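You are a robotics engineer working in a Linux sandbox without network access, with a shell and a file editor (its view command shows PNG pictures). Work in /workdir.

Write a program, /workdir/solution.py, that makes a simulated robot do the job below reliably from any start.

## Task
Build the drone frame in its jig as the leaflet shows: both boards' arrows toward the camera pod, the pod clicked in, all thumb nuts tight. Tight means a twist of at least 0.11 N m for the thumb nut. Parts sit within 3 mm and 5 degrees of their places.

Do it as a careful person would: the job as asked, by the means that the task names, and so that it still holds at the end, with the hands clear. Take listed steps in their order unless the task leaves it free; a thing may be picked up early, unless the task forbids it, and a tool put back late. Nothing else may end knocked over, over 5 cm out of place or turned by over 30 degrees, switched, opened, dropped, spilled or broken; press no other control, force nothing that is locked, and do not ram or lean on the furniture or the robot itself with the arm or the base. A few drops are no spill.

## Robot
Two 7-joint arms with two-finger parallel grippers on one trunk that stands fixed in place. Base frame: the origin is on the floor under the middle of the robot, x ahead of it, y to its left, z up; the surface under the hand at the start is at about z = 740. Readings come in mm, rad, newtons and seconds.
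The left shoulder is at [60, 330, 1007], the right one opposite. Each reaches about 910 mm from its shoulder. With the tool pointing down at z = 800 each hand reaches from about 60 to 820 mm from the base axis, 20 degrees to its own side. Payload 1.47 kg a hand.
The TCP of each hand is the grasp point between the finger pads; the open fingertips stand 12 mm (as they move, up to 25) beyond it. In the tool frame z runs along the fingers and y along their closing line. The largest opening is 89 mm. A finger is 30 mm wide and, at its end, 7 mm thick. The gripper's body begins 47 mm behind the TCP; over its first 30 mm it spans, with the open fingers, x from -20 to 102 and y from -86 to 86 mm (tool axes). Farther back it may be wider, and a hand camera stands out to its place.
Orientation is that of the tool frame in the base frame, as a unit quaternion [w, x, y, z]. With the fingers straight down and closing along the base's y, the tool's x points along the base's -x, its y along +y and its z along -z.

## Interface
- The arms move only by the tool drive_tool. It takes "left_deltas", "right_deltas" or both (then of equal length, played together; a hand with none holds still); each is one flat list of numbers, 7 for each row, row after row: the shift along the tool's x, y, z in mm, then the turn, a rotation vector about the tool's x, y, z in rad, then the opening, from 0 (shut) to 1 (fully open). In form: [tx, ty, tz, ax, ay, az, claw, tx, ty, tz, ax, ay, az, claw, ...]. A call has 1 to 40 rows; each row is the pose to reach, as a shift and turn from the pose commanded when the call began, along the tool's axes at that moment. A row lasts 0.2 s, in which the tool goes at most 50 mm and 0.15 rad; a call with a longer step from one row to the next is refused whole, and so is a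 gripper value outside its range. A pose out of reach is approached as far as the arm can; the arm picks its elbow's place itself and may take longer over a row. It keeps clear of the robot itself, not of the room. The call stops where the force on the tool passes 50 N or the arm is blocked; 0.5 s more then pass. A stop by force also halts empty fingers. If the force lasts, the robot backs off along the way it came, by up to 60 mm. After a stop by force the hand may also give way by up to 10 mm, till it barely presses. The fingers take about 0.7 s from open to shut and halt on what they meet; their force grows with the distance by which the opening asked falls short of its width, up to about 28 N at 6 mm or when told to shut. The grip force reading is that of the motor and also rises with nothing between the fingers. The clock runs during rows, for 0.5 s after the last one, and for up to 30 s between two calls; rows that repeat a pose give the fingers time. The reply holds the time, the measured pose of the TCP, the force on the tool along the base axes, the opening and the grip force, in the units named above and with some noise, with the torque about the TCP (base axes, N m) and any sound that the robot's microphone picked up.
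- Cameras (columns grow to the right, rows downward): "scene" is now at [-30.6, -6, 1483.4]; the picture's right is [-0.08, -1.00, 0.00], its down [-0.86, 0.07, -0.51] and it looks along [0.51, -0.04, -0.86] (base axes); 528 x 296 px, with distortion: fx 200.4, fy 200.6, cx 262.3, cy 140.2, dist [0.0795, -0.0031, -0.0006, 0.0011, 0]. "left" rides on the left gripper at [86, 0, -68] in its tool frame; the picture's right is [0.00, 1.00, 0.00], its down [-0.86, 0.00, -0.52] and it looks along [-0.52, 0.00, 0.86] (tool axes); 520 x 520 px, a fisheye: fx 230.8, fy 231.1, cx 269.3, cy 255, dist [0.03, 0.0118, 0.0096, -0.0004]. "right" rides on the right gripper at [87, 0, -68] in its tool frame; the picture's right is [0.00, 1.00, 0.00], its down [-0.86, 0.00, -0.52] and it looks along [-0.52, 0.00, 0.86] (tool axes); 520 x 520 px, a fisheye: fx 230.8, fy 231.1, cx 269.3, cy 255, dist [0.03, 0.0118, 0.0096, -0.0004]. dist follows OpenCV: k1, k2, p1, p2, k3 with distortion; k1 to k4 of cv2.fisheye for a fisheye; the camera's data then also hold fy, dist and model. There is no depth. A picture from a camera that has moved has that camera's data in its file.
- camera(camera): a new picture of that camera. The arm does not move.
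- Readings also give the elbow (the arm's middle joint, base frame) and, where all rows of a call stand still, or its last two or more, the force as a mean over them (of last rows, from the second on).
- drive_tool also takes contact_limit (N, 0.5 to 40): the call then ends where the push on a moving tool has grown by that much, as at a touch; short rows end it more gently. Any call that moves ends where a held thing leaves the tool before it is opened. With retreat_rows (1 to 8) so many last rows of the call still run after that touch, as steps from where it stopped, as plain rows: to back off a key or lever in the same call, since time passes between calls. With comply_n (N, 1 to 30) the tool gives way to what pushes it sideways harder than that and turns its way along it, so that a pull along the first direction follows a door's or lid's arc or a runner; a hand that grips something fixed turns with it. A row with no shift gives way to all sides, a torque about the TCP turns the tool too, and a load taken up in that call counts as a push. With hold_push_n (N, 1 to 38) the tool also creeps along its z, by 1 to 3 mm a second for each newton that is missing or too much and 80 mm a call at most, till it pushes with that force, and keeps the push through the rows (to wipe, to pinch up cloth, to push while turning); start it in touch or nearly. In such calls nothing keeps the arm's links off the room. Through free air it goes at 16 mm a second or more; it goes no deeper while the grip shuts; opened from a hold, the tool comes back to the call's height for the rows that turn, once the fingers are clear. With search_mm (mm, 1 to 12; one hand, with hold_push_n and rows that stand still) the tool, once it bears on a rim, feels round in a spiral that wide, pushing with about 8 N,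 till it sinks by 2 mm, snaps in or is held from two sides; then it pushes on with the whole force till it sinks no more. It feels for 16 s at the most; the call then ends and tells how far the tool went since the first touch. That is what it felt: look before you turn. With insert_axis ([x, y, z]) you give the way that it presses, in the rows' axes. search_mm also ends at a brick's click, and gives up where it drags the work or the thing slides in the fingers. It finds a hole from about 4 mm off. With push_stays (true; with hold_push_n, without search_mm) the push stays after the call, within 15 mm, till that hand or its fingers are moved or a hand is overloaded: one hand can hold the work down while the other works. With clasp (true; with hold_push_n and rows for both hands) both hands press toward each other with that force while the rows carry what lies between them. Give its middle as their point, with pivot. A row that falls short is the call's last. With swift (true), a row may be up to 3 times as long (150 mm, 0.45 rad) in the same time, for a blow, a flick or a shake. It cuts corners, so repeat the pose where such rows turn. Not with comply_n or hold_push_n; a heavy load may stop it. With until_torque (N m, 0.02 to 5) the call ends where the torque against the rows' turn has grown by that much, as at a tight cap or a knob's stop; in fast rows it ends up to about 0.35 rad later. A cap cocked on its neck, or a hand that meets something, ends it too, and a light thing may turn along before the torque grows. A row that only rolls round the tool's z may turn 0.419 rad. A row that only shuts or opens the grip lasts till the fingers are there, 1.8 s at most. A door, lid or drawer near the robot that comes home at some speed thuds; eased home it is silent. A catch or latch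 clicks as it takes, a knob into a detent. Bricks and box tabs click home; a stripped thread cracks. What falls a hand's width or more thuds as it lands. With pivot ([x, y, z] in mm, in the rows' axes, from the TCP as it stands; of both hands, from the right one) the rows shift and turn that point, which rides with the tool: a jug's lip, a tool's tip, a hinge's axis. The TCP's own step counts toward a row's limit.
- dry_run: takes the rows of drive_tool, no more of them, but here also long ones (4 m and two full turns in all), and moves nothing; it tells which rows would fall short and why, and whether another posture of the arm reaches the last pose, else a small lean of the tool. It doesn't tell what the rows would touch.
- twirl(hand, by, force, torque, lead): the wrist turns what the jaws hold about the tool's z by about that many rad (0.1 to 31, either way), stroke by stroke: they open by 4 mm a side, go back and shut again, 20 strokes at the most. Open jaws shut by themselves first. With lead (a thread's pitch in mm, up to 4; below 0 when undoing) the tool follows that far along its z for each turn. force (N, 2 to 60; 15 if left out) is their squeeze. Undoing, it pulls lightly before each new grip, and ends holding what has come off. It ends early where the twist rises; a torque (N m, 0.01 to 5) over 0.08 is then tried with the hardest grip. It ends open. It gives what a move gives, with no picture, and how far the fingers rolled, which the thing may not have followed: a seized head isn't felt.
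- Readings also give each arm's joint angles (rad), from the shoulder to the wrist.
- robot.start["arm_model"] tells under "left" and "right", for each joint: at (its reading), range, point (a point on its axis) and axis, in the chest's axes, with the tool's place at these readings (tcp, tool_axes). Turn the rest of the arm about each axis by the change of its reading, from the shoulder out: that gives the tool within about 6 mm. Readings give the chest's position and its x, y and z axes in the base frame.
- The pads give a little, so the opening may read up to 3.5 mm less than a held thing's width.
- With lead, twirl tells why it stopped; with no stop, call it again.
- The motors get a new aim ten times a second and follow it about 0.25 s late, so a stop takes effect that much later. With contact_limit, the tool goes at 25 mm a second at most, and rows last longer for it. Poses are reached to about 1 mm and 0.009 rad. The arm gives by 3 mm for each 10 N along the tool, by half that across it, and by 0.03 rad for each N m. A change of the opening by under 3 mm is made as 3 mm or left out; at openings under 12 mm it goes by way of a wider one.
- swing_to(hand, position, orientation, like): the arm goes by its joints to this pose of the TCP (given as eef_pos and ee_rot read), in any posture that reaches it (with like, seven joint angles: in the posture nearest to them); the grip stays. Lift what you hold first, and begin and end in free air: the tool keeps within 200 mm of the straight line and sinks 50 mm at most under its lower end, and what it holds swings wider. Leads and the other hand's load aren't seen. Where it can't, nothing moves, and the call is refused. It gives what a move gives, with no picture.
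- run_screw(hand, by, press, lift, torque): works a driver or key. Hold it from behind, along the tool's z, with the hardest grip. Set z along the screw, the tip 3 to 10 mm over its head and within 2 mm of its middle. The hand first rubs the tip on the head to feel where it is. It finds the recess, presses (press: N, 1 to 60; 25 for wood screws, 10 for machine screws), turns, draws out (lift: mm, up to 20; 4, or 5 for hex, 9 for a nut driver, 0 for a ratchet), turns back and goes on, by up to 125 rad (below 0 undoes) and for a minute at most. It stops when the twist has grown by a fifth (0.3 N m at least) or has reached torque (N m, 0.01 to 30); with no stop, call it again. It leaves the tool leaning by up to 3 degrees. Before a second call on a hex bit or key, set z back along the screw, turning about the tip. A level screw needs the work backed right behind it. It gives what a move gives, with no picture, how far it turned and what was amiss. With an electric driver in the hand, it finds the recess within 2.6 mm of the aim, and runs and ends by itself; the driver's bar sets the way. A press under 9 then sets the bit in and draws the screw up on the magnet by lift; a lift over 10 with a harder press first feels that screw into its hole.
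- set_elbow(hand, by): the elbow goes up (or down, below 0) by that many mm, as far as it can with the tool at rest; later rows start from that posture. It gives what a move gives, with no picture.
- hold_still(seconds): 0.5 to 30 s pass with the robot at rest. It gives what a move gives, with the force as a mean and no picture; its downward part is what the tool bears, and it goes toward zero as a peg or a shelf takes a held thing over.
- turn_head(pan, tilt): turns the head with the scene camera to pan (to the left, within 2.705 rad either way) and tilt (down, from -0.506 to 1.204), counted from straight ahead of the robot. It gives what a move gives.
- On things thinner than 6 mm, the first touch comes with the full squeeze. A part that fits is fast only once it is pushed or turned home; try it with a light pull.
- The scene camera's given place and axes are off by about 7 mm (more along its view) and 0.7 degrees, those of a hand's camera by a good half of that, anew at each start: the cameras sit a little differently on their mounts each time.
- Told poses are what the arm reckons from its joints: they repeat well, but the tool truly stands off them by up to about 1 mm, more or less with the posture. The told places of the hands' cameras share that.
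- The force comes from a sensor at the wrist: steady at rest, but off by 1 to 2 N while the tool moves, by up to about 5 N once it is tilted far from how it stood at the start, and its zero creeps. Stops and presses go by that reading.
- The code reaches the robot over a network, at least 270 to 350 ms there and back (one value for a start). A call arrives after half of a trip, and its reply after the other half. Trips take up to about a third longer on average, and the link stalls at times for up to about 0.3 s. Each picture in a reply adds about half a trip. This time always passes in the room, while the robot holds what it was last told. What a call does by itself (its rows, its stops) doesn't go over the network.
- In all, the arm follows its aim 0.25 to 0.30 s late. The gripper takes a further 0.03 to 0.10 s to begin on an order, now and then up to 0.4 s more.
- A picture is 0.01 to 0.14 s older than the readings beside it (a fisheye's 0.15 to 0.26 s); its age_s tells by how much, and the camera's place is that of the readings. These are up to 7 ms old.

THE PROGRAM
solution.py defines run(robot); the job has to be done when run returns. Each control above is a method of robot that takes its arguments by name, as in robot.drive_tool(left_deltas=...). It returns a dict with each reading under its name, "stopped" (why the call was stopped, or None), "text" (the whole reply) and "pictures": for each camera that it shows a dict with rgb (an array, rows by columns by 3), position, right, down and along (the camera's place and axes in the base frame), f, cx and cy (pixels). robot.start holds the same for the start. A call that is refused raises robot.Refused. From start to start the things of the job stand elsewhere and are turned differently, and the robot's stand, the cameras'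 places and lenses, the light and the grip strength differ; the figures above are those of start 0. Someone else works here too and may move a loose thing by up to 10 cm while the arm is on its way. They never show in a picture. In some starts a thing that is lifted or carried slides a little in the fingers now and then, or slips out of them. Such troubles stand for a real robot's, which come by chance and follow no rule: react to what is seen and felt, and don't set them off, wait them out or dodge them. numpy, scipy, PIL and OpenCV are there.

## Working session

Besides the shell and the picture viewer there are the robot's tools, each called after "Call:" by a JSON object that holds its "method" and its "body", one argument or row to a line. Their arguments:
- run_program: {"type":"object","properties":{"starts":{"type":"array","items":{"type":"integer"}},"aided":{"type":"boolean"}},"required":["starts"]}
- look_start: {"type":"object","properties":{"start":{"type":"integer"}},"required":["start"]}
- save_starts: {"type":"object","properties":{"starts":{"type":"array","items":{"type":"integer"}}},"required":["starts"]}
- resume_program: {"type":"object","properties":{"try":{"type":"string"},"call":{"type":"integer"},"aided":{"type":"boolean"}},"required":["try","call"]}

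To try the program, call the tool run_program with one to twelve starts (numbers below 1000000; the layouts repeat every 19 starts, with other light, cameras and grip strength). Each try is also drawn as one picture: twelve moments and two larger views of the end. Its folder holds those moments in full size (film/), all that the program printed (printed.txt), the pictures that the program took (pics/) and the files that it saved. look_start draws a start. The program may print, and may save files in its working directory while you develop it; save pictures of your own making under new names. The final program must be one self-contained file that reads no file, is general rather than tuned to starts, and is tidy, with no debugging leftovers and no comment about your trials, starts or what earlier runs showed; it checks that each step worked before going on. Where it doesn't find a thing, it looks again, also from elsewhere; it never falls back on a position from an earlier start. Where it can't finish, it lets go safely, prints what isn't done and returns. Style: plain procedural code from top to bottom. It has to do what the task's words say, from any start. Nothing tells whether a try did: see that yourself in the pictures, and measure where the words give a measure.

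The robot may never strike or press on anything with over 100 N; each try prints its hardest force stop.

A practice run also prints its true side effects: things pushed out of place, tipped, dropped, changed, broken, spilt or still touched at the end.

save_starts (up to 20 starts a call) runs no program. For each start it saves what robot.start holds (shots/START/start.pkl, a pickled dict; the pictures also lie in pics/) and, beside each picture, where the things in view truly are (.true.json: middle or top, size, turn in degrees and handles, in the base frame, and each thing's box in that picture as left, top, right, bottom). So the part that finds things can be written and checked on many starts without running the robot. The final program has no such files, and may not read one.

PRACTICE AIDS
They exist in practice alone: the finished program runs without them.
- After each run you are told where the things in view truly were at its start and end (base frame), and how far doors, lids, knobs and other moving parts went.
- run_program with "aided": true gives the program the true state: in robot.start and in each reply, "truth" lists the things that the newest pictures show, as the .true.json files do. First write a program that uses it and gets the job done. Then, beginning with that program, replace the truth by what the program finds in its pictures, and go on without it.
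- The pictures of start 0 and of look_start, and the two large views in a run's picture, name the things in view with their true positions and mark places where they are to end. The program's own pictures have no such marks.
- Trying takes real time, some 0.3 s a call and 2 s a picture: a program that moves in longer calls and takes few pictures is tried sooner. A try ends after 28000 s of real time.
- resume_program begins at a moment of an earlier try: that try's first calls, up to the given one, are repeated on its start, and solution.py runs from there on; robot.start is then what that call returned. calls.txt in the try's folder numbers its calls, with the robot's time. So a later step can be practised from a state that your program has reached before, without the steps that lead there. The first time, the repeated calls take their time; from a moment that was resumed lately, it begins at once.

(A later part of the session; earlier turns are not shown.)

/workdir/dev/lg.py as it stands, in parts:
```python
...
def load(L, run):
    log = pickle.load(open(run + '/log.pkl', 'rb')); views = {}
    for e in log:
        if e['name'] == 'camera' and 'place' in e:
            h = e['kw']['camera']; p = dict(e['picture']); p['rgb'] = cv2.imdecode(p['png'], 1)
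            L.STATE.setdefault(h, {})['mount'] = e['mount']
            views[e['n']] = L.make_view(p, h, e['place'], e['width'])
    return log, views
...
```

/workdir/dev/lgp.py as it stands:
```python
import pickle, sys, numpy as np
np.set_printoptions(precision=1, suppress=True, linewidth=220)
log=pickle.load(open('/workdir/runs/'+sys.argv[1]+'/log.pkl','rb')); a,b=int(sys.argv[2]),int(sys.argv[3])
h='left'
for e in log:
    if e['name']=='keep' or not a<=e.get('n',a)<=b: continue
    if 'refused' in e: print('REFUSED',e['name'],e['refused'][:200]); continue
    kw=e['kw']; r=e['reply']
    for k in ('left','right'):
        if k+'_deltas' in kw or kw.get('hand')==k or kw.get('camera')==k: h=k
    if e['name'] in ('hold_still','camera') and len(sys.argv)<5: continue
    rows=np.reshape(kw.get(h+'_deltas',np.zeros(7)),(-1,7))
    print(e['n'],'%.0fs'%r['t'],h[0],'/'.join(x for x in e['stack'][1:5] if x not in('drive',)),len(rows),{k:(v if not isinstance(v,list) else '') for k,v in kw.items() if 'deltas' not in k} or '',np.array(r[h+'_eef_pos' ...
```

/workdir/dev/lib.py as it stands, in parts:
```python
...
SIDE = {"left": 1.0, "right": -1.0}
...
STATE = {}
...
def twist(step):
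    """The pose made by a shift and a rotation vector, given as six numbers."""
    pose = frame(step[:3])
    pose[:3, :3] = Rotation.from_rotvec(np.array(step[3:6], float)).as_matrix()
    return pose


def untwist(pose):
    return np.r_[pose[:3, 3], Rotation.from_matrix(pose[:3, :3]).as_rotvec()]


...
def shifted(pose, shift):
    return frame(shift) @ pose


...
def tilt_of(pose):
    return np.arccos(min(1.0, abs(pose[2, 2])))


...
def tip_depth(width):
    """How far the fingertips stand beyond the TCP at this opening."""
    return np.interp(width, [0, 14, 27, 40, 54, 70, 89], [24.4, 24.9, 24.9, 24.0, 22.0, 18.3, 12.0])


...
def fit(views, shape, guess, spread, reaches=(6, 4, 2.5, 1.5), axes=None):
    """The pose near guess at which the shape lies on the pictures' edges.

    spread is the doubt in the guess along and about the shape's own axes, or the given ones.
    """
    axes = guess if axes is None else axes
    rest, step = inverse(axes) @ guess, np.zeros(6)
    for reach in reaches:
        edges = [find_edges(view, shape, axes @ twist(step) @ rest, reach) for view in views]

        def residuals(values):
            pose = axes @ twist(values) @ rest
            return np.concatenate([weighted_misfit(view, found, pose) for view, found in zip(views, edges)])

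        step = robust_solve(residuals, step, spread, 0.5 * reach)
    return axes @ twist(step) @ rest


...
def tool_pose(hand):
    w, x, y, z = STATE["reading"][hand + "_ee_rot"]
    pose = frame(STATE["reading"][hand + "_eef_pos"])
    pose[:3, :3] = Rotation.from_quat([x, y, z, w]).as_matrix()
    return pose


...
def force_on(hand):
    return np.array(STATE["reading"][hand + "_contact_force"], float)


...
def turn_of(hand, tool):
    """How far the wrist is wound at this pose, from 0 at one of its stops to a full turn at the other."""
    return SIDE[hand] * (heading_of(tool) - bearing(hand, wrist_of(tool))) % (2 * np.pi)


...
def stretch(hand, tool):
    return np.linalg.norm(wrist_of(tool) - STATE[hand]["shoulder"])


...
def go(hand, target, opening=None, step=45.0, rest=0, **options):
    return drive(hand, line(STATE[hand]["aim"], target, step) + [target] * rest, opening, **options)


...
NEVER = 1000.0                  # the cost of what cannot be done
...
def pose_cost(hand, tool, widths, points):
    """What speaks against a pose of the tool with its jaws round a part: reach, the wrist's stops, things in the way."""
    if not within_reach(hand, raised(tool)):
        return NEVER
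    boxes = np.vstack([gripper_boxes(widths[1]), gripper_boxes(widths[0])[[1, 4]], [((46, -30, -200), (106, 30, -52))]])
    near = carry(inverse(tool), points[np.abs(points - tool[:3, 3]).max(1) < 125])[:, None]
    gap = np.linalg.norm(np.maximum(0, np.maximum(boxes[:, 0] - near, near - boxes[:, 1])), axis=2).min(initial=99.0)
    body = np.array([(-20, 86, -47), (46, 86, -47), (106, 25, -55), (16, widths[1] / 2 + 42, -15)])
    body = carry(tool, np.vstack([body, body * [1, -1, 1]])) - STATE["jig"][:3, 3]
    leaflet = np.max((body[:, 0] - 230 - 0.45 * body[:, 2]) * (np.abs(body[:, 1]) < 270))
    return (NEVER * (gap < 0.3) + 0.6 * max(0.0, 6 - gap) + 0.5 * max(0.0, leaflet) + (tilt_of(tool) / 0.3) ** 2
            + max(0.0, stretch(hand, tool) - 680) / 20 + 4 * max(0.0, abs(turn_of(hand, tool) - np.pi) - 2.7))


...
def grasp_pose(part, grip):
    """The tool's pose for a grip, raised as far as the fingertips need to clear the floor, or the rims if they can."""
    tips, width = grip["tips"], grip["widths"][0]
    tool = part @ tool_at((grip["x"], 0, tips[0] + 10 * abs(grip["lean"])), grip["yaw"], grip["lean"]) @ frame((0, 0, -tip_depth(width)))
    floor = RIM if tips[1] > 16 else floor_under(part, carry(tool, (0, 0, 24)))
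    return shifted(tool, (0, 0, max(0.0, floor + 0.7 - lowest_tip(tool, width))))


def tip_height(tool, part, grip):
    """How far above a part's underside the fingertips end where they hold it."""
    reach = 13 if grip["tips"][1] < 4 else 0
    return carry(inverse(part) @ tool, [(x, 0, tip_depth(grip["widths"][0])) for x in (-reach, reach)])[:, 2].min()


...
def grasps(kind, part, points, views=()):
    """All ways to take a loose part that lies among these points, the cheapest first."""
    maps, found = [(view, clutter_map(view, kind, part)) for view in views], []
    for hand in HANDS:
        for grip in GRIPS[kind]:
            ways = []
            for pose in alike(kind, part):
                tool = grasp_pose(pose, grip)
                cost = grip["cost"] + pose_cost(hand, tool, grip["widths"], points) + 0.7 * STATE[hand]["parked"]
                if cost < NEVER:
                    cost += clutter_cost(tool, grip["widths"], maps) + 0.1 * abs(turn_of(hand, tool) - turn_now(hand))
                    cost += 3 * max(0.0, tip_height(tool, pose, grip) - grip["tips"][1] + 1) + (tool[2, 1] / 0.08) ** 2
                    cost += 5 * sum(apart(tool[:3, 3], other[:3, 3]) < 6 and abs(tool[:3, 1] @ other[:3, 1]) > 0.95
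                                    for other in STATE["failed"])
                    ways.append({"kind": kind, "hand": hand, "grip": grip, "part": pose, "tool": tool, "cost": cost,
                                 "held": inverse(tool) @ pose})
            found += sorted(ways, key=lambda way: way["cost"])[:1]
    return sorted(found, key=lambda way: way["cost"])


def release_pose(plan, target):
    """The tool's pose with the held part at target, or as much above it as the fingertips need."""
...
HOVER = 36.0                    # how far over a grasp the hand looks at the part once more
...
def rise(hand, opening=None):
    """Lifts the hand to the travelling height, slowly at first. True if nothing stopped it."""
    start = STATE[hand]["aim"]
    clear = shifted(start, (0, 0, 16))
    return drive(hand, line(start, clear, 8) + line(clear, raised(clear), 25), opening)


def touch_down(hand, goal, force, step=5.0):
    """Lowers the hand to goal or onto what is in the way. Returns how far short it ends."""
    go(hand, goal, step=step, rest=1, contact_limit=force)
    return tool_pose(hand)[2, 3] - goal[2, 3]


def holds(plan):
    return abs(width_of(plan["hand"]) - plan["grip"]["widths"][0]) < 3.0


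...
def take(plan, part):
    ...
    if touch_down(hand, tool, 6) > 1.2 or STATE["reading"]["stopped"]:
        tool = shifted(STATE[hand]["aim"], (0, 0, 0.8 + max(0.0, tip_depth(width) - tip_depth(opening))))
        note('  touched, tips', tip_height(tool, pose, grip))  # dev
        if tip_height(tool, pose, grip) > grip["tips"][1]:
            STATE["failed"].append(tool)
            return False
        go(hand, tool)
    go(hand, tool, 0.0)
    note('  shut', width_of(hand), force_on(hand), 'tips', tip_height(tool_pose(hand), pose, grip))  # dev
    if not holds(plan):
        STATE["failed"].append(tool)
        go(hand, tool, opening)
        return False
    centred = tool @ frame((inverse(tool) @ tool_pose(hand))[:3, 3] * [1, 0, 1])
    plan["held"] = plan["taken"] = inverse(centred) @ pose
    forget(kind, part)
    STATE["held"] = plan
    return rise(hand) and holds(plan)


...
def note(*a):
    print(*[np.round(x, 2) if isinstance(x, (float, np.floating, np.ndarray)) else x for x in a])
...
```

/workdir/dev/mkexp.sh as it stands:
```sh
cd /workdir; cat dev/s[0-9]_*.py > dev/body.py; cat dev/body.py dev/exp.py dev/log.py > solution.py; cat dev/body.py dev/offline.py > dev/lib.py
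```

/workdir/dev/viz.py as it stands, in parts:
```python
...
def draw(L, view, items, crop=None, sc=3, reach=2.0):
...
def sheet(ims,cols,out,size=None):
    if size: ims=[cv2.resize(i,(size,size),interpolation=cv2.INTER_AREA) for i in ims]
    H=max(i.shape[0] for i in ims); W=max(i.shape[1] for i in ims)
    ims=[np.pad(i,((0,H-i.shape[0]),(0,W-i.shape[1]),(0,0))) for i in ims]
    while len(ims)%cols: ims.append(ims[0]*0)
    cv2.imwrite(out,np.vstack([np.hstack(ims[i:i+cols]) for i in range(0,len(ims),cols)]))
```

```bash
cd /workdir; cat > dev/nt.sh <<'EOF'
#!/bin/sh
# usage: nt.sh run from_call to_call
awk -v a=${2:-0} -v b=${3:-99999} '{n=substr($1,2)+0} n>=a && n<=b' /workdir/runs/$1/notes.txt | sed -E 's/^\[([0-9]+) [0-9]+s\]/\1/; s/ +/ /g; s/\[ /[/g; s/ \]/]/g; s/-0\.([ ]|\])/0\1/g; s/([0-9]\.[0-9])[0-9]([ ]|\])/\1\2/g' | grep -v "survey\|calibrate" | cut -c1-${4:-170}
EOF
chmod +x dev/nt.sh; dev/nt.sh 019_start38 150
```

```text
150 take middle plate left (318.0 214.9 752.4 | -179.8 t0.0) x 0 yaw 0 lean 0 cost 9.3 
153 seen (318.0 215.2 752.9 | 180.0 t0.0) 0.7 284 0.8
156 shut 56.0 [0.2 0.5 0.2] tips -3.56
160 in hand [-0.3 0.1 -0.0 -0.0 0.0 0.6] 0.8 g 27.2
160 frame [1.5 -0.2 -0.2] (0.7 127)
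161 redirected rest (257.5 0.2 762.2 | -179.4 t0.1)
164 in hand [-0.3 0.1 -0.0 -0.0 -0.0 0.6] 0.8 g 27.2
164 frame [1.5 -0.2 -0.2] (0.0 0)
171 take middle plate left (258.1 0.3 739.9 | 0.0 t0.0) x 0 yaw 0 lean 0 cost 4.3 
174 seen (258.2 0.3 739.2 | -0.2 t0.0) 0.8 284 0.81
177 shut 56.0 [0.6 0.5 0.1] tips 1.27
179 LOST (409.1 1.6 864.7 | 86.2 t0.2) stopped in row 15 (left hand): the held thing left the tool; the commanded pose is now the measured one
186 take middle plate left (352.8 -2.9 753.8 | 172.6 t7.5) x 0 yaw 0 lean 0 cost 7.4 
189 seen (353.0 -2.7 754.9 | 172.7 t7.6) 0.8 284 0.88
192 shut 56.0 [-0.1 0.5 0.1] tips -2.22
196 in hand [-0.4 0.3 0.0 -0.0 0.0 0.3] 0.8 g 27.2
196 frame [1.9 -0.2 -0.2] (0.7 127)
197 redirected rest (257.5 0.0 762.1 | -179.6 t0.1)
200 in hand [-0.4 0.3 0.0 -0.0 -0.0 0.3] 0.8 g 27.4
200 frame [1.2 -0.1 -0.1] (0.6 3)
207 take middle plate left (258.0 -0.6 739.9 | 0.1 t0.0) x 0 yaw 0 lean 0 cost 3.4 
210 seen (257.3 -0.0 739.3 | 0.1 t0.0) 0.8 284 0.83
213 shut 56.0 [0.3 0.2 -0.1] tips 1.25
217 in hand [-0.5 0.3 -0.0 -0.1 0.2 0.5] 0.8 g 27.5
217 frame [0.7 -0.2 -0.1] (0.8 298)
220 in hand [-0.4 0.2 -0.0 -0.1 0.2 0.5] 0.8 g 27.2
222 down [0.0 -0.0 0.1] [0.5 0.4 -0.3] 
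226 frame [0.7 0.0 -0.3] (0.7 413)
226 seated [0.5 0.1 -0.6 0.1 0.1 -0.0] (0.7 284)
229 take speed controller left (317.8 -210.3 753.7 | 90.0 t0.0) x 0 yaw 180 lean 6 cost 11.6 
232 seen (318.4 -210.0 753.1 | 90.0 t0.0) 0.9 203 0.98
235 shut 41.2 [0.3 0.3 0.3] tips -4.96
239 in hand [0.3 0.5 -0.1 -0.0 -0.1 0.0] 0.8 g 28.1
239 frame [0.7 -0.0 -0.3] (0.7 401)
242 in hand [0.3 0.5 -0.1 -0.0 -0.1 0.1] 0.8 g 28.5
244 down [0.2 -0.0 0.4] [0.7 0.2 1.2] 
248 frame [0.8 -0.2 -0.3] (0.7 404)
248 seated [0.1 0.0 1.3 0.0 0.0 0.6] (0.6 205)
251 take flight controller left (317.8 -292.0 753.7 | 90.0 t0.0) x 0 yaw 90 lean 0 cost 7.6 
254 seen (318.5 -292.0 753.2 | 90.0 t0.0) 0.8 177 0.97
257 shut 38.0 [0.7 0.4 0.] tips -5.17
261 in hand [0.1 0.1 -0.7 0.0 0.0 0.0] 0.8 g 28.1
261 frame [0.7 -0.2 -0.2] (0.7 313)
264 in hand [0.1 0.1 -0.7 0.1 0.0 -0.0] 0.8 g 27.7
266 down [0.0 0.1 -0.1] [0.6 0.3 -0.2] 
270 frame [0.7 -0.1 -0.1] (0.6 336)
270 seated [0.1 -0.0 1.3 0.0 0.0 0.1] (0.7 179)
273 take camera pod left (385.6 -218.5 745.2 | -67.0 t0.0) x -3 yaw 180 lean 0 cost 0.0 
276 seen (386.1 -218.3 744.6 | -67.3 t0.0) 0.7 129 0.71
279 shut 32.8 [0.6 0.4 0.] tips 11.4
283 in hand [-2.0 0.1 8.8 -0.0 14.2 0.0] 0.7 g 27.9
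283 frame [1.1 -0.1 -0.4] (1.0 114)
286 in hand [0.4 0.1 0.1 0 -0.1 0.] 0.5 g 27.9
289 in hand [-1.9 -0.0 8.7 0 14.2 -0.0] 0.8 g 27.6
292 pod 18 [0.7 -2.1 -6.0] [-5.5 -1. 18.4] 
293 pod 26 [0.1 -3.3 -10.0] [-8.2 0.3 25.4] snap
293 pod 34 [0.1 -3.3 -10.0] [-8.2 0.3 25.4] snap
297 frame [0.4 -0.2 -0.6] (0.4 259)
297 seated [0.0 0.2 0.0 0.0 0.1 0.1] (0.5 128)
298 not arrived left (494.1 -193.1 865.0 | 75.0 t0.0) (495.2 -189.9 852.1 | 75.5 t0.2) [0.8 0.8 0.0 1.1 -0.0 1.1 2.2]
301 take spacer left (507.6 -142.9 741.0 | -105.0 t0.0) x 8 yaw 0 lean 0 cost 1.5 
304 seen (508.4 -143.0 739.9 | -105.0 t0.0) 0.9 53 0.85
307 shut 10.8 [0.4 0.5 0.1] tips 16.06
311 in hand [-0.2 0.1 0.2 0.0 -0.2 0.] 0.8 g 27.7
311 frame [0.7 -0.8 -0.4] (0.5 188)
314 in hand [-0.1 0.1 0.2 0 -0.0 0] 0.8 g 27.8
316 down [-0.1 -0.3 -0.1] [0.5 0. -0.3] 
320 frame [0.9 -1.2 -0.1] (0.5 164)
320 seated [0.0 0.1 1. -0.0 -0.0 0] (0.6 51)
325 take spacer right (606.8 -212.9 738.6 | 75.0 t0.0) x -8 yaw 0 lean 0 cost 1.5 
328 seen (606.8 -213.3 740.0 | 75.0 t0.0) 0.9 57 0.95
331 shut 11.2 [-0.6 0.4 0.3] tips 15.97
335 in hand [-0.0 0.0 0.2 -0.0 0.0 0] 1.0 g 28.0
335 frame [-0.4 -1.0 0.1] (0.4 185)
338 in hand [-0.0 0.0 0.1 0. -0.0 0] 0.8 g 27.8
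340 down [-0.1 -0.1 0.6] [-1.7 1.4 0.2] 
344 frame [-1.5 -1.0 0.3] (0.3 164)
344 seated [-0.0 -0.7 0.8 0.2 -0.0 0] (0.8 54)
347 take spacer right (553.8 -315.8 740.9 | 135.0 t0.0) x 0 yaw 0 lean 0 cost 0.5 
350 seen (553.8 -315.7 739.9 | 135.0 t0.0) 1.0 56 0.86
353 shut 10.8 [-0.5 0.1 0.3] tips 15.75
357 in hand [-0.1 0.0 0.0 -0.0 -0.2 0] 1.0 g 27.7
357 frame [-1.3 -0.5 -0.1] (0.5 128)
360 in hand [-0.1 0.1 0.0 -0.0 -0.1 0.] 1.0 g 28.3
362 down [0.6 -0.1 0.1] [-0.6 0.1 -0.1] 
366 frame [-1.4 -0.0 0.0] (0.4 93)
366 seated [-0.1 -0.2 -0.2 0.0 -0.0 0.] (0.8 53)
369 take spacer right (586.0 -165.7 738.6 | -180.0 t0.0) x 0 yaw 0 lean 0 cost 0.5 
372 seen (586.1 -166.4 739.7 | -180.0 t0.0) 0.9 56 0.89
375 shut 10.4 [-0.8 0.3 -0.2] tips 16.5
379 in hand [0.1 0.0 -0.2 0.0 0.1 0.] 1.0 g 27.2
379 frame [-0.9 -0.9 0.] (0.6 77)
382 in hand [0.1 0.0 -0.2 0.0 0.0 0.] 1.0 g 27.6
384 down [0.2 -0.0 0.5] [-0.9 0.1 0.2] 
388 frame [-1.2 -1.1 0.0] (0.4 73)
388 seated [-0.0 -0.3 2.3 0.0 0.1 0.] (0.6 52)
392 take top plate left (318.1 351.4 752.8 | 89.9 t0.0) x 0 yaw 180 lean 0 cost 7.4 
395 seen (318.2 351.3 753.2 | 89.9 t0.0) 0.8 281 0.92
398 shut 56.0 [0.4 0.1 -0.5] tips -4.85
402 in hand [-0.7 0.1 2.1 -0.0 0.4 0.2] 0.8 g 27.1
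402 frame [-0.8 -1.6 0.0] (0.4 39)
405 in hand [-0.6 0.1 2.0 -0.0 0.4 0.2] 0.8 g 26.8
407 down [0.1 0.1 1.8] [0.2 0.3 0.1] 
411 frame [-0.4 -1.2 -0.2] (0.4 48)
411 seated [0.3 -0.2 2.2 0.0 0.2 0.4] (0.3 281)
412 not arrived left (388.5 -205.2 865.0 | 75.0 t6.0) (389.8 -198.3 864.4 | 75.1 t5.8) [0.7 0.7 0.4 1.3 -0.3 1.2 2.5]
415 take thumb nut left (404.6 -145.0 740.3 | -90.0 t0.0) x -9 yaw 0 lean 6 cost 5.8 
418 seen (405.4 -144.9 739.9 | -90.0 t0.0) 1.0 54 1.0
421 shut 14.8 [0.1 0.5 -0.4] tips 2.89
425 in hand [-0.2 0.1 0.2 0. 0.2 0.] 0.9 g 27.8
425 frame [-0.4 -1.6 -0.3] (0.1 38)
426 redirected (459.2 -22.9 811.0 | -15.6 t55.9)
429 in hand [-0.3 0.1 0.2 0. 0.2 0.] 0.9 g 27.8
429 frame [-0.4 -1.6 -0.3] (0.0 0)
430 redirected rest (394.3 -0.1 760.7 | -179.9 t71.5)
431 not arrived left (394.3 -0.1 865.0 | -179.9 t71.5) (419.7 -8.2 865.4 | 180.0 t6.2) [-0.4 0.5 1.3 2.1 -0.8 0.9 -1.8]
432 not arrived left (394.3 -0.1 865.0 | -179.9 t71.5) (418.4 -8.4 865.4 | 180.0 t6.4) [-0.4 0.5 1.3 2.1 -0.8 0.9 -1.8]
437 in hand [-0.2 0.1 0.3 0 0.2 0.] 1.0 g 28.4
437 frame [-0.4 -1.6 -0.3] (0.0 0)
438 not arrived left (417.7 -0.1 775.0 | -179.8 t84.2) (403.0 -0.1 835.8 | -179.9 t6.1) [0.6 0.1 0.1 2.2 -0.1 0.6 -2.2]
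439 not arrived left (417.7 -0.1 775.0 | -179.8 t84.2) (403.0 -0.1 835.8 | 179.5 t6.1) [0.6 0.1 0.1 2.2 -0.1 0.6 -2.2]
443 redirected rest (426.5 -0.1 753.9 | -179.7 t88.2)
446 in hand [-0.4 0.1 -1.5 0. 0.2 0.] 1.0 g 28.5
446 frame [-0.4 -1.6 -0.3] (0.0 0)
453 changed thumb nut (431.5 -0.1 752.4 | 0.6 t89.9) -> ['(406.3 -349.2 739.5 | -0.0 t0.0)', '(421.0 -283.6 736.8 | -0.0 t0.0)', '(254.6 -241.9 740.6 | 0.0 t0.0)']
454 not arrived left (255.6 -300.2 865.0 | 150.0 t0.0) (426.5 -1.8 861.3 | 149.9 t0.2) [0.5 0.2 0.2 2.1 -0.0 0.8 -2.8]
457 take thumb nut left (254.6 -241.9 740.6 | 0.0 t0.0) x -9 yaw 0 lean 0 cost 29.4 
460 seen (255.8 -241.6 739.2 | 0.0 t0.0) 1.0 54 0.77
463 shut 15.6 [0.6 1. -0.4] tips 1.82
467 in hand [-0.0 0.1 -0.3 0. 0.1 0.] 0.5 g 27.9
467 frame [-0.4 -1.6 -0.3] (0.0 0)
469 down [-0.7 0.5 68.6] [0.6 0.4 -0.7] 
```

```bash
cd /workdir; dev/nt.sh 019_start48 50 | grep -v " frame\| seen"; python3 dev/lgp.py 019_start48 185 229 | cut -c1-230
```

```text
61 take motor arm left (628.3 367.2 753.2 | 5.4 t0.0) x 72 yaw 180 lean -6 cost 4.2 
67 shut 13.6 [0.1 0.2 0.1] tips 0.3
71 in hand [0.5 0.0 -0.1 0.3 -0.6 -0.0] 0.9 g 27.3
74 in hand [0.5 0.0 -0.1 0.3 -0.6 -0.1] 0.9 g 28.3
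76 down [-0.0 0.1 0.9] [0.3 0.1 2.2] 
80 seated [0.1 0.7 1.8 0.1 -0.1 -0.6] (0.7 242)
83 take motor arm left (622.9 425.1 753.5 | 5.2 t0.0) x 72 yaw 180 lean 0 cost 4.5 
89 shut 13.6 [0.3 0. 0.1] tips 0.3
93 in hand [0.2 0.0 -0.0 0.0 -0.6 0.0] 0.9 g 27.5
96 in hand [0.2 0.0 -0.0 0.1 -0.6 -0.0] 0.9 g 28.3
98 down [0.5 -0.3 0.9] [0.2 -0.4 1.8] 
102 seated [0.4 -0.4 2.7 -0.1 0.1 0.2] (0.7 240)
105 changed motor arm (827.7 345.1 775.0 | -154.3 t10.0) -> ['(829.9 335.8 752.8 | -158.6 t0.0)', '(790.5 379.9 738.5 | 80.6 t5.9)']
108 take motor arm left (829.9 335.8 752.8 | -158.6 t0.0) x 72 yaw 0 lean -6 cost 7.2 
114 shut 13.6 [-0.1 1.7 2.7] tips 0.79
118 in hand [-0.0 -0.0 1. 0.1 0.1 -0.0] 0.7 g 27.8
121 in hand [-0.3 -0.0 0.6 0.1 0.5 -0.0] 0.7 g 28.2
123 down [-0.3 -0.3 0.6] [0.5 0.2 0.2] 
127 seated [0.1 -0.4 -0.5 0.0 -0.0 0.0] (0.7 245)
130 changed motor arm (790.5 379.9 738.5 | 80.6 t5.9) -> ['(791.6 387.4 740.2 | 78.7 t0.0)']
133 take motor arm left (791.6 387.4 740.2 | 78.7 t0.0) x 113.4 yaw 120 lean -16 cost 15.6 rest
139 shut 28.3 [0.5 0.5 0.4] tips 11.49
143 in hand [-0.0 -0.0 0.6 -1.3 -0.2 0.2] 0.9 g 27.9
150 take motor arm left (442.4 159.7 739.7 | -75.2 t0.0) x 72 yaw 180 lean 0 cost 2.0 
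156 shut 13.6 [0.1 0.5 0.1] tips 0.39
160 in hand [-0.3 0.0 0.5 -0.2 -0.9 -0.1] 0.8 g 28.0
163 in hand [-0.4 0.0 0.7 0.1 -1.0 -0.1] 0.8 g 28.2
165 down [-0.0 0.1 1.2] [0.4 0.4 1.7] 
169 seated [0.7 0.3 1.5 0.0 0.3 -0.3] (0.7 241)
172 take middle plate left (552.0 318.8 753.8 | -174.6 t0.0) x 0 yaw 0 lean 0 cost 9.9 
178 shut 56.0 [0.4 0.4 0.] tips -3.71
182 in hand [-1.3 -0.0 0.1 -0.0 0.1 0.6] 0.8 g 26.7
183 redirected rest (456.2 100.8 762.0 | -179.3 t0.2)
186 in hand [-1.3 -0.0 0.1 -0.0 0.1 0.5] 0.8 g 26.8
193 take middle plate left (457.0 99.7 739.7 | 0.2 t0.0) x 0 yaw 0 lean 0 cost 3.9 
199 shut 0.0 [0.1 0.4 1.6] tips 4.92
200 NOT TAKEN (456.0 100.0 762.2 | 179.8 t0.2) None
204 changed middle plate (457.0 99.7 739.7 | 0.2 t0.0) -> ['(456.6 110.1 739.7 | -2.5 t0.0)']
207 take middle plate left (456.6 110.1 739.7 | 87.5 t0.0) x 0 yaw 0 lean 0 cost 4.2 
213 shut 0.0 [0.3 0.4 0.] tips 5.48
214 NOT TAKEN (456.7 109.8 761.9 | -92.9 t0.4) None
218 take middle plate left (456.6 110.1 739.7 | -2.5 t0.0) x 0 yaw 0 lean 0 cost 4.0 
224 shut 0.0 [0. 0.3 0.] tips 5.02
225 NOT TAKEN (459.2 108.9 762.1 | 178.4 t0.1) None
229 changed middle plate (456.6 110.1 739.7 | -2.5 t0.0) -> ['(460.0 120.9 739.5 | 85.6 t0.0)']
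187 337s l <genexpr>/fly/line_up 5  [455.5 100.1 777.6] F [ 0.5  0.5 -0.5] Mz -0.02 w 56.0 g 27.3 J [-0.2  0.4  0.7  2.3 -0.4  0.6 -2.3]  
188 339s l go/touch_down/lower 5 {'contact_limit': 6} [456.4  99.8 761.9] F [0.1 0.4 0.1] Mz 0.0 w 56.0 g 26.6 J [-0.1  0.4  0.6  2.3 -0.5  0.6 -2.3]  
189 341s l go/deliver/mount_one 1  [456.4  99.7 762. ] F [0.1 0.4 0.1] Mz -0.01 w 64.0 g 0.1 J [-0.1  0.4  0.6  2.3 -0.5  0.6 -2.3]  
190 343s l rise/deliver/mount_one 6  [455.8  99.7 865.7] F [ 0.3  0.4 -0.6] Mz -0.01 w 64.0 g 0.1 J [-0.3  0.1  0.8  2.2 -0.1  0.8 -2.5]  
191 345s l <genexpr>/fly/approach 4  [486.9 149.5 865.5] F [0.4 0.2 0.1] Mz -0.01 w 88.9 g 0.1 J [-0.4  0.2  0.8  2.2 -0.2  0.8 -2.6]  
194 349s l <genexpr>/fly/take 7  [457.2  99.8 797.9] F [0.  0.2 0.1] Mz -0.02 w 66.1 g 0.1 J [-0.2  0.3  0.7  2.3 -0.4  0.7 -2.4]  
197 352s l go/take/mount_one 1  [456.   99.8 792.1] F [-0.2  0.2  0. ] Mz -0.02 w 66.1 g 0.1 J [-0.2  0.3  0.7  2.3 -0.4  0.6 -2.3]  
198 354s l go/touch_down/take 7 {'contact_limit': 6} [455.6  99.6 761.9] F [ 0.3  0.3 -0.1] Mz -0.01 w 66.1 g 0.1 J [-0.1  0.4  0.6  2.3 -0.5  0.6 -2.3]  
199 356s l go/take/mount_one 1  [456.9  98.9 767. ] F [0.1 0.4 1.6] Mz -0.01 w 0.0 g 22.0 J [-0.2  0.4  0.7  2.3 -0.5  0.6 -2.3]  stopped in row 1 (left hand): the force on the tool passed its limit at 50 N (the readings are from 
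200 357s l go/take/mount_one 1  [456.  100.  762.2] F [0.3 0.3 0.1] Mz -0.02 w 66.8 g 0.0 J [-0.1  0.4  0.7  2.3 -0.5  0.6 -2.3]  
201 359s l rise/mount_one/build 6  [455.6  99.6 865.8] F [-0.2  0.3 -0.2] Mz -0.03 w 66.5 g 0.0 J [-0.3  0.1  0.8  2.2 -0.1  0.8 -2.5]  
202 362s l <genexpr>/fly/approach 8  [507.4 129.9 865.4] F [ 0.2  0.  -0.4] Mz -0.03 w 88.5 g 0.1 J [-0.2  0.2  0.6  2.1 -0.2  0.8 -1. ]  
205 366s l <genexpr>/fly/approach 4  [459.1 170.1 865.5] F [ 0.2  0.  -0.4] Mz -0.02 w 88.9 g 0.1 J [-0.2  0.   0.6  2.3 -0.   0.8 -1.2]  
208 370s l <genexpr>/fly/take 7  [456.4 109.9 798.2] F [0.2 0.4 0. ] Mz -0.01 w 66.5 g 0.1 J [-0.1  0.3  0.6  2.3 -0.3  0.6 -0.9]  
211 373s l go/take/mount_one 1  [456.3 109.9 792. ] F [0.3 0.2 0. ] Mz -0.02 w 66.5 g 0.0 J [-0.1  0.3  0.6  2.3 -0.3  0.6 -0.9]  
212 375s l go/touch_down/take 7 {'contact_limit': 6} [456.7 110.2 762.6] F [0.2 0.2 0. ] Mz -0.01 w 66.5 g 0.0 J [-0.1  0.4  0.5  2.3 -0.4  0.5 -0.8]  
213 377s l go/take/mount_one 1  [456.5 108.7 767.5] F [0.3 0.4 0. ] Mz -0.01 w 0.0 g 21.1 J [-0.1  0.4  0.6  2.3 -0.4  0.6 -0.8]  stopped in row 1 (left hand): the force on the tool passed its limit at 50 N (the readings are from 
214 378s l go/take/mount_one 1  [456.7 109.8 761.9] F [-0.1  0.1  0.2] Mz -0.01 w 66.1 g 0.2 J [-0.1  0.4  0.5  2.3 -0.4  0.6 -0.8]  
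215 380s l rise/mount_one/build 6  [456.7 109.2 865.1] F [ 0.  -0.1  0. ] Mz 0.0 w 66.1 g 0.1 J [-0.1  0.1  0.7  2.2 -0.1  0.8 -1. ]  
216 383s l <genexpr>/fly/approach 8  [489.6 158.3 865.1] F [ 0.2 -0.2  0. ] Mz 0.0 w 88.9 g 0.0 J [-0.3  0.1  0.7  2.2 -0.1  0.8 -2.7]  
219 388s l <genexpr>/fly/take 7  [456.3 110.  798.2] F [0.3 0.  0.1] Mz -0.01 w 66.1 g 0.0 J [-0.2  0.3  0.7  2.3 -0.3  0.6 -2.4]  
222 390s l go/take/mount_one 1  [459.6 109.1 792.4] F [0.  0.2 0. ] Mz -0.01 w 66.1 g 0.1 J [-0.2  0.3  0.7  2.3 -0.4  0.6 -2.4]  
223 393s l go/touch_down/take 7 {'contact_limit': 6} [459.4 109.  761.9] F [0.2 0.2 0.1] Mz -0.01 w 66.1 g 0.0 J [-0.1  0.4  0.6  2.3 -0.4  0.6 -2.3]  
224 394s l go/take/mount_one 1  [461.5 108.3 767.1] F [0.  0.3 0. ] Mz -0.01 w 0.0 g 20.2 J [-0.2  0.4  0.6  2.3 -0.4  0.6 -2.4]  stopped in row 1 (left hand): the force on the tool passed its limit at 50 N (the readings are from 
225 395s l go/take/mount_one 1  [459.2 108.9 762.1] F [0.2 0.4 0.6] Mz 0.01 w 66.5 g 0.3 J [-0.1  0.4  0.6  2.3 -0.5  0.6 -2.3]  
226 397s l rise/mount_one/build 6  [459.1 108.9 865.4] F [ 0.4  0.  -0.2] Mz -0.01 w 66.5 g 0.0 J [-0.3  0.1  0.8  2.2 -0.1  0.8 -2.6]  
227 399s l <genexpr>/fly/approach 4  [479.7  58.6 865.5] F [0.4 0.5 0. ] Mz -0.02 w 88.5 g 0.1 J [-0.2  0.2  0.8  2.2 -0.4  0.6 -2.3]  
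```

```bash
cd /workdir/dev; python3 - <<'EOF'
s=open('s3_vision.py').read()
s=s.replace('''    axes = guess if axes is None else axes
    rest, step''','''    axes = twist(untwist(guess if axes is None else axes))
    rest, step''')
s=s.replace('''    return axes @ twist(step) @ rest
''','''    return twist(untwist(axes @ twist(step) @ rest))
''')
open('s3_vision.py','w').write(s)

s=open('s7_plan.py').read()
old=s[s.index('    gap = np.linalg.norm('):s.index('    body = np.array([(-20')]
s=s.replace(old,'''    beyond = np.maximum(boxes[:, 0] - near, near - boxes[:, 1]) + 2
    gap = np.linalg.norm(np.maximum(0, beyond), axis=2).min(initial=99.0) - 2
''')
s=s.replace('''    return (NEVER * (gap < 0.3) + 0.6 * max(0.0, 6 - gap) + 0.5 * max(0.0, leaflet) + (tilt_of(tool) / 0.3) ** 2
            + max(0.0, stretch(hand, tool) - 680) / 20 + 4 * max(0.0, abs(turn_of(hand, tool) - np.pi) - 2.7))''',
'''    crossing_over = max(0.0, -SIDE[hand] * tool[1, 3] - 70) / 40
    return (NEVER * (gap < -1.9) + 10 * max(0.0, -gap) + 0.6 * max(0.0, 6 - gap) + 0.5 * max(0.0, leaflet) + (tilt_of(tool) / 0.3) ** 2
            + max(0.0, stretch(hand, tool) - 680) / 20 + 4 * max(0.0, abs(turn_of(hand, tool) - np.pi) - 2.7) + crossing_over ** 2)''')
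open('s7_plan.py','w').write(s)

s=open('s8_work.py').read()
old=s[s.index('    tool = grasp_pose(pose, grip)\n'):s.index("    note('  shut'")]
new='''    tool = grasp_pose(pose, grip)
    go(hand, shifted(tool, (0, 0, HOVER - 6)), step=10)
    feel = 2.5 * (tip_height(tool, pose, grip) > grip["tips"][0] + 0.2 and grip["tips"][1] < 4)
    growth = max(0.0, tip_depth(width) - tip_depth(opening))
    touch_down(hand, shifted(tool, (0, 0, -feel - growth * (feel > 0))), 5)
    if feel or STATE["reading"]["stopped"] or force_on(hand)[2] > 2.5:
        tool = shifted(tool, (0, 0, tool_pose(hand)[2, 3] - tool[2, 3] + growth + 0.2))
        note('  touched, tips', tip_height(tool, pose, grip), force_on(hand), 'feel', feel)  # dev
        if tip_height(tool, pose, grip) > grip["tips"][1] + feel / 2:
            STATE["failed"].append(tool)
            return False
        go(hand, tool)
    go(hand, tool, width - 8 if width > 22 else 0.0)
'''
s=s.replace(old,new)
s=s.replace("    return rise(hand) and holds(plan)\n","    return rise(hand, 0.0) and holds(plan)\n")
open('s8_work.py','w').write(s)
EOF
sh mkexp.sh; cat > t23.py <<'EOF'
import lib as L, lg, viz, numpy as np, sys, cv2
log,views=lg.load(L,'/workdir/runs/019_start38'); ims=[]
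e=[e for e in log if e.get('what')=='put' and e['plan']['kind']=='camera pod'][0]; p=e['plan']
for n in (283,286,289):
    v=views[n]
    for h in (p['taken'],p['held']):
        ims.append(viz.draw(L,v,[('camera pod',v['tool']@h)],sc=2,crop=240))
viz.sheet(ims[0::2]+ims[1::2],3,'/workdir/tmp/a.png')
EOF
python3 t23.py
```

```text
(no output)
```

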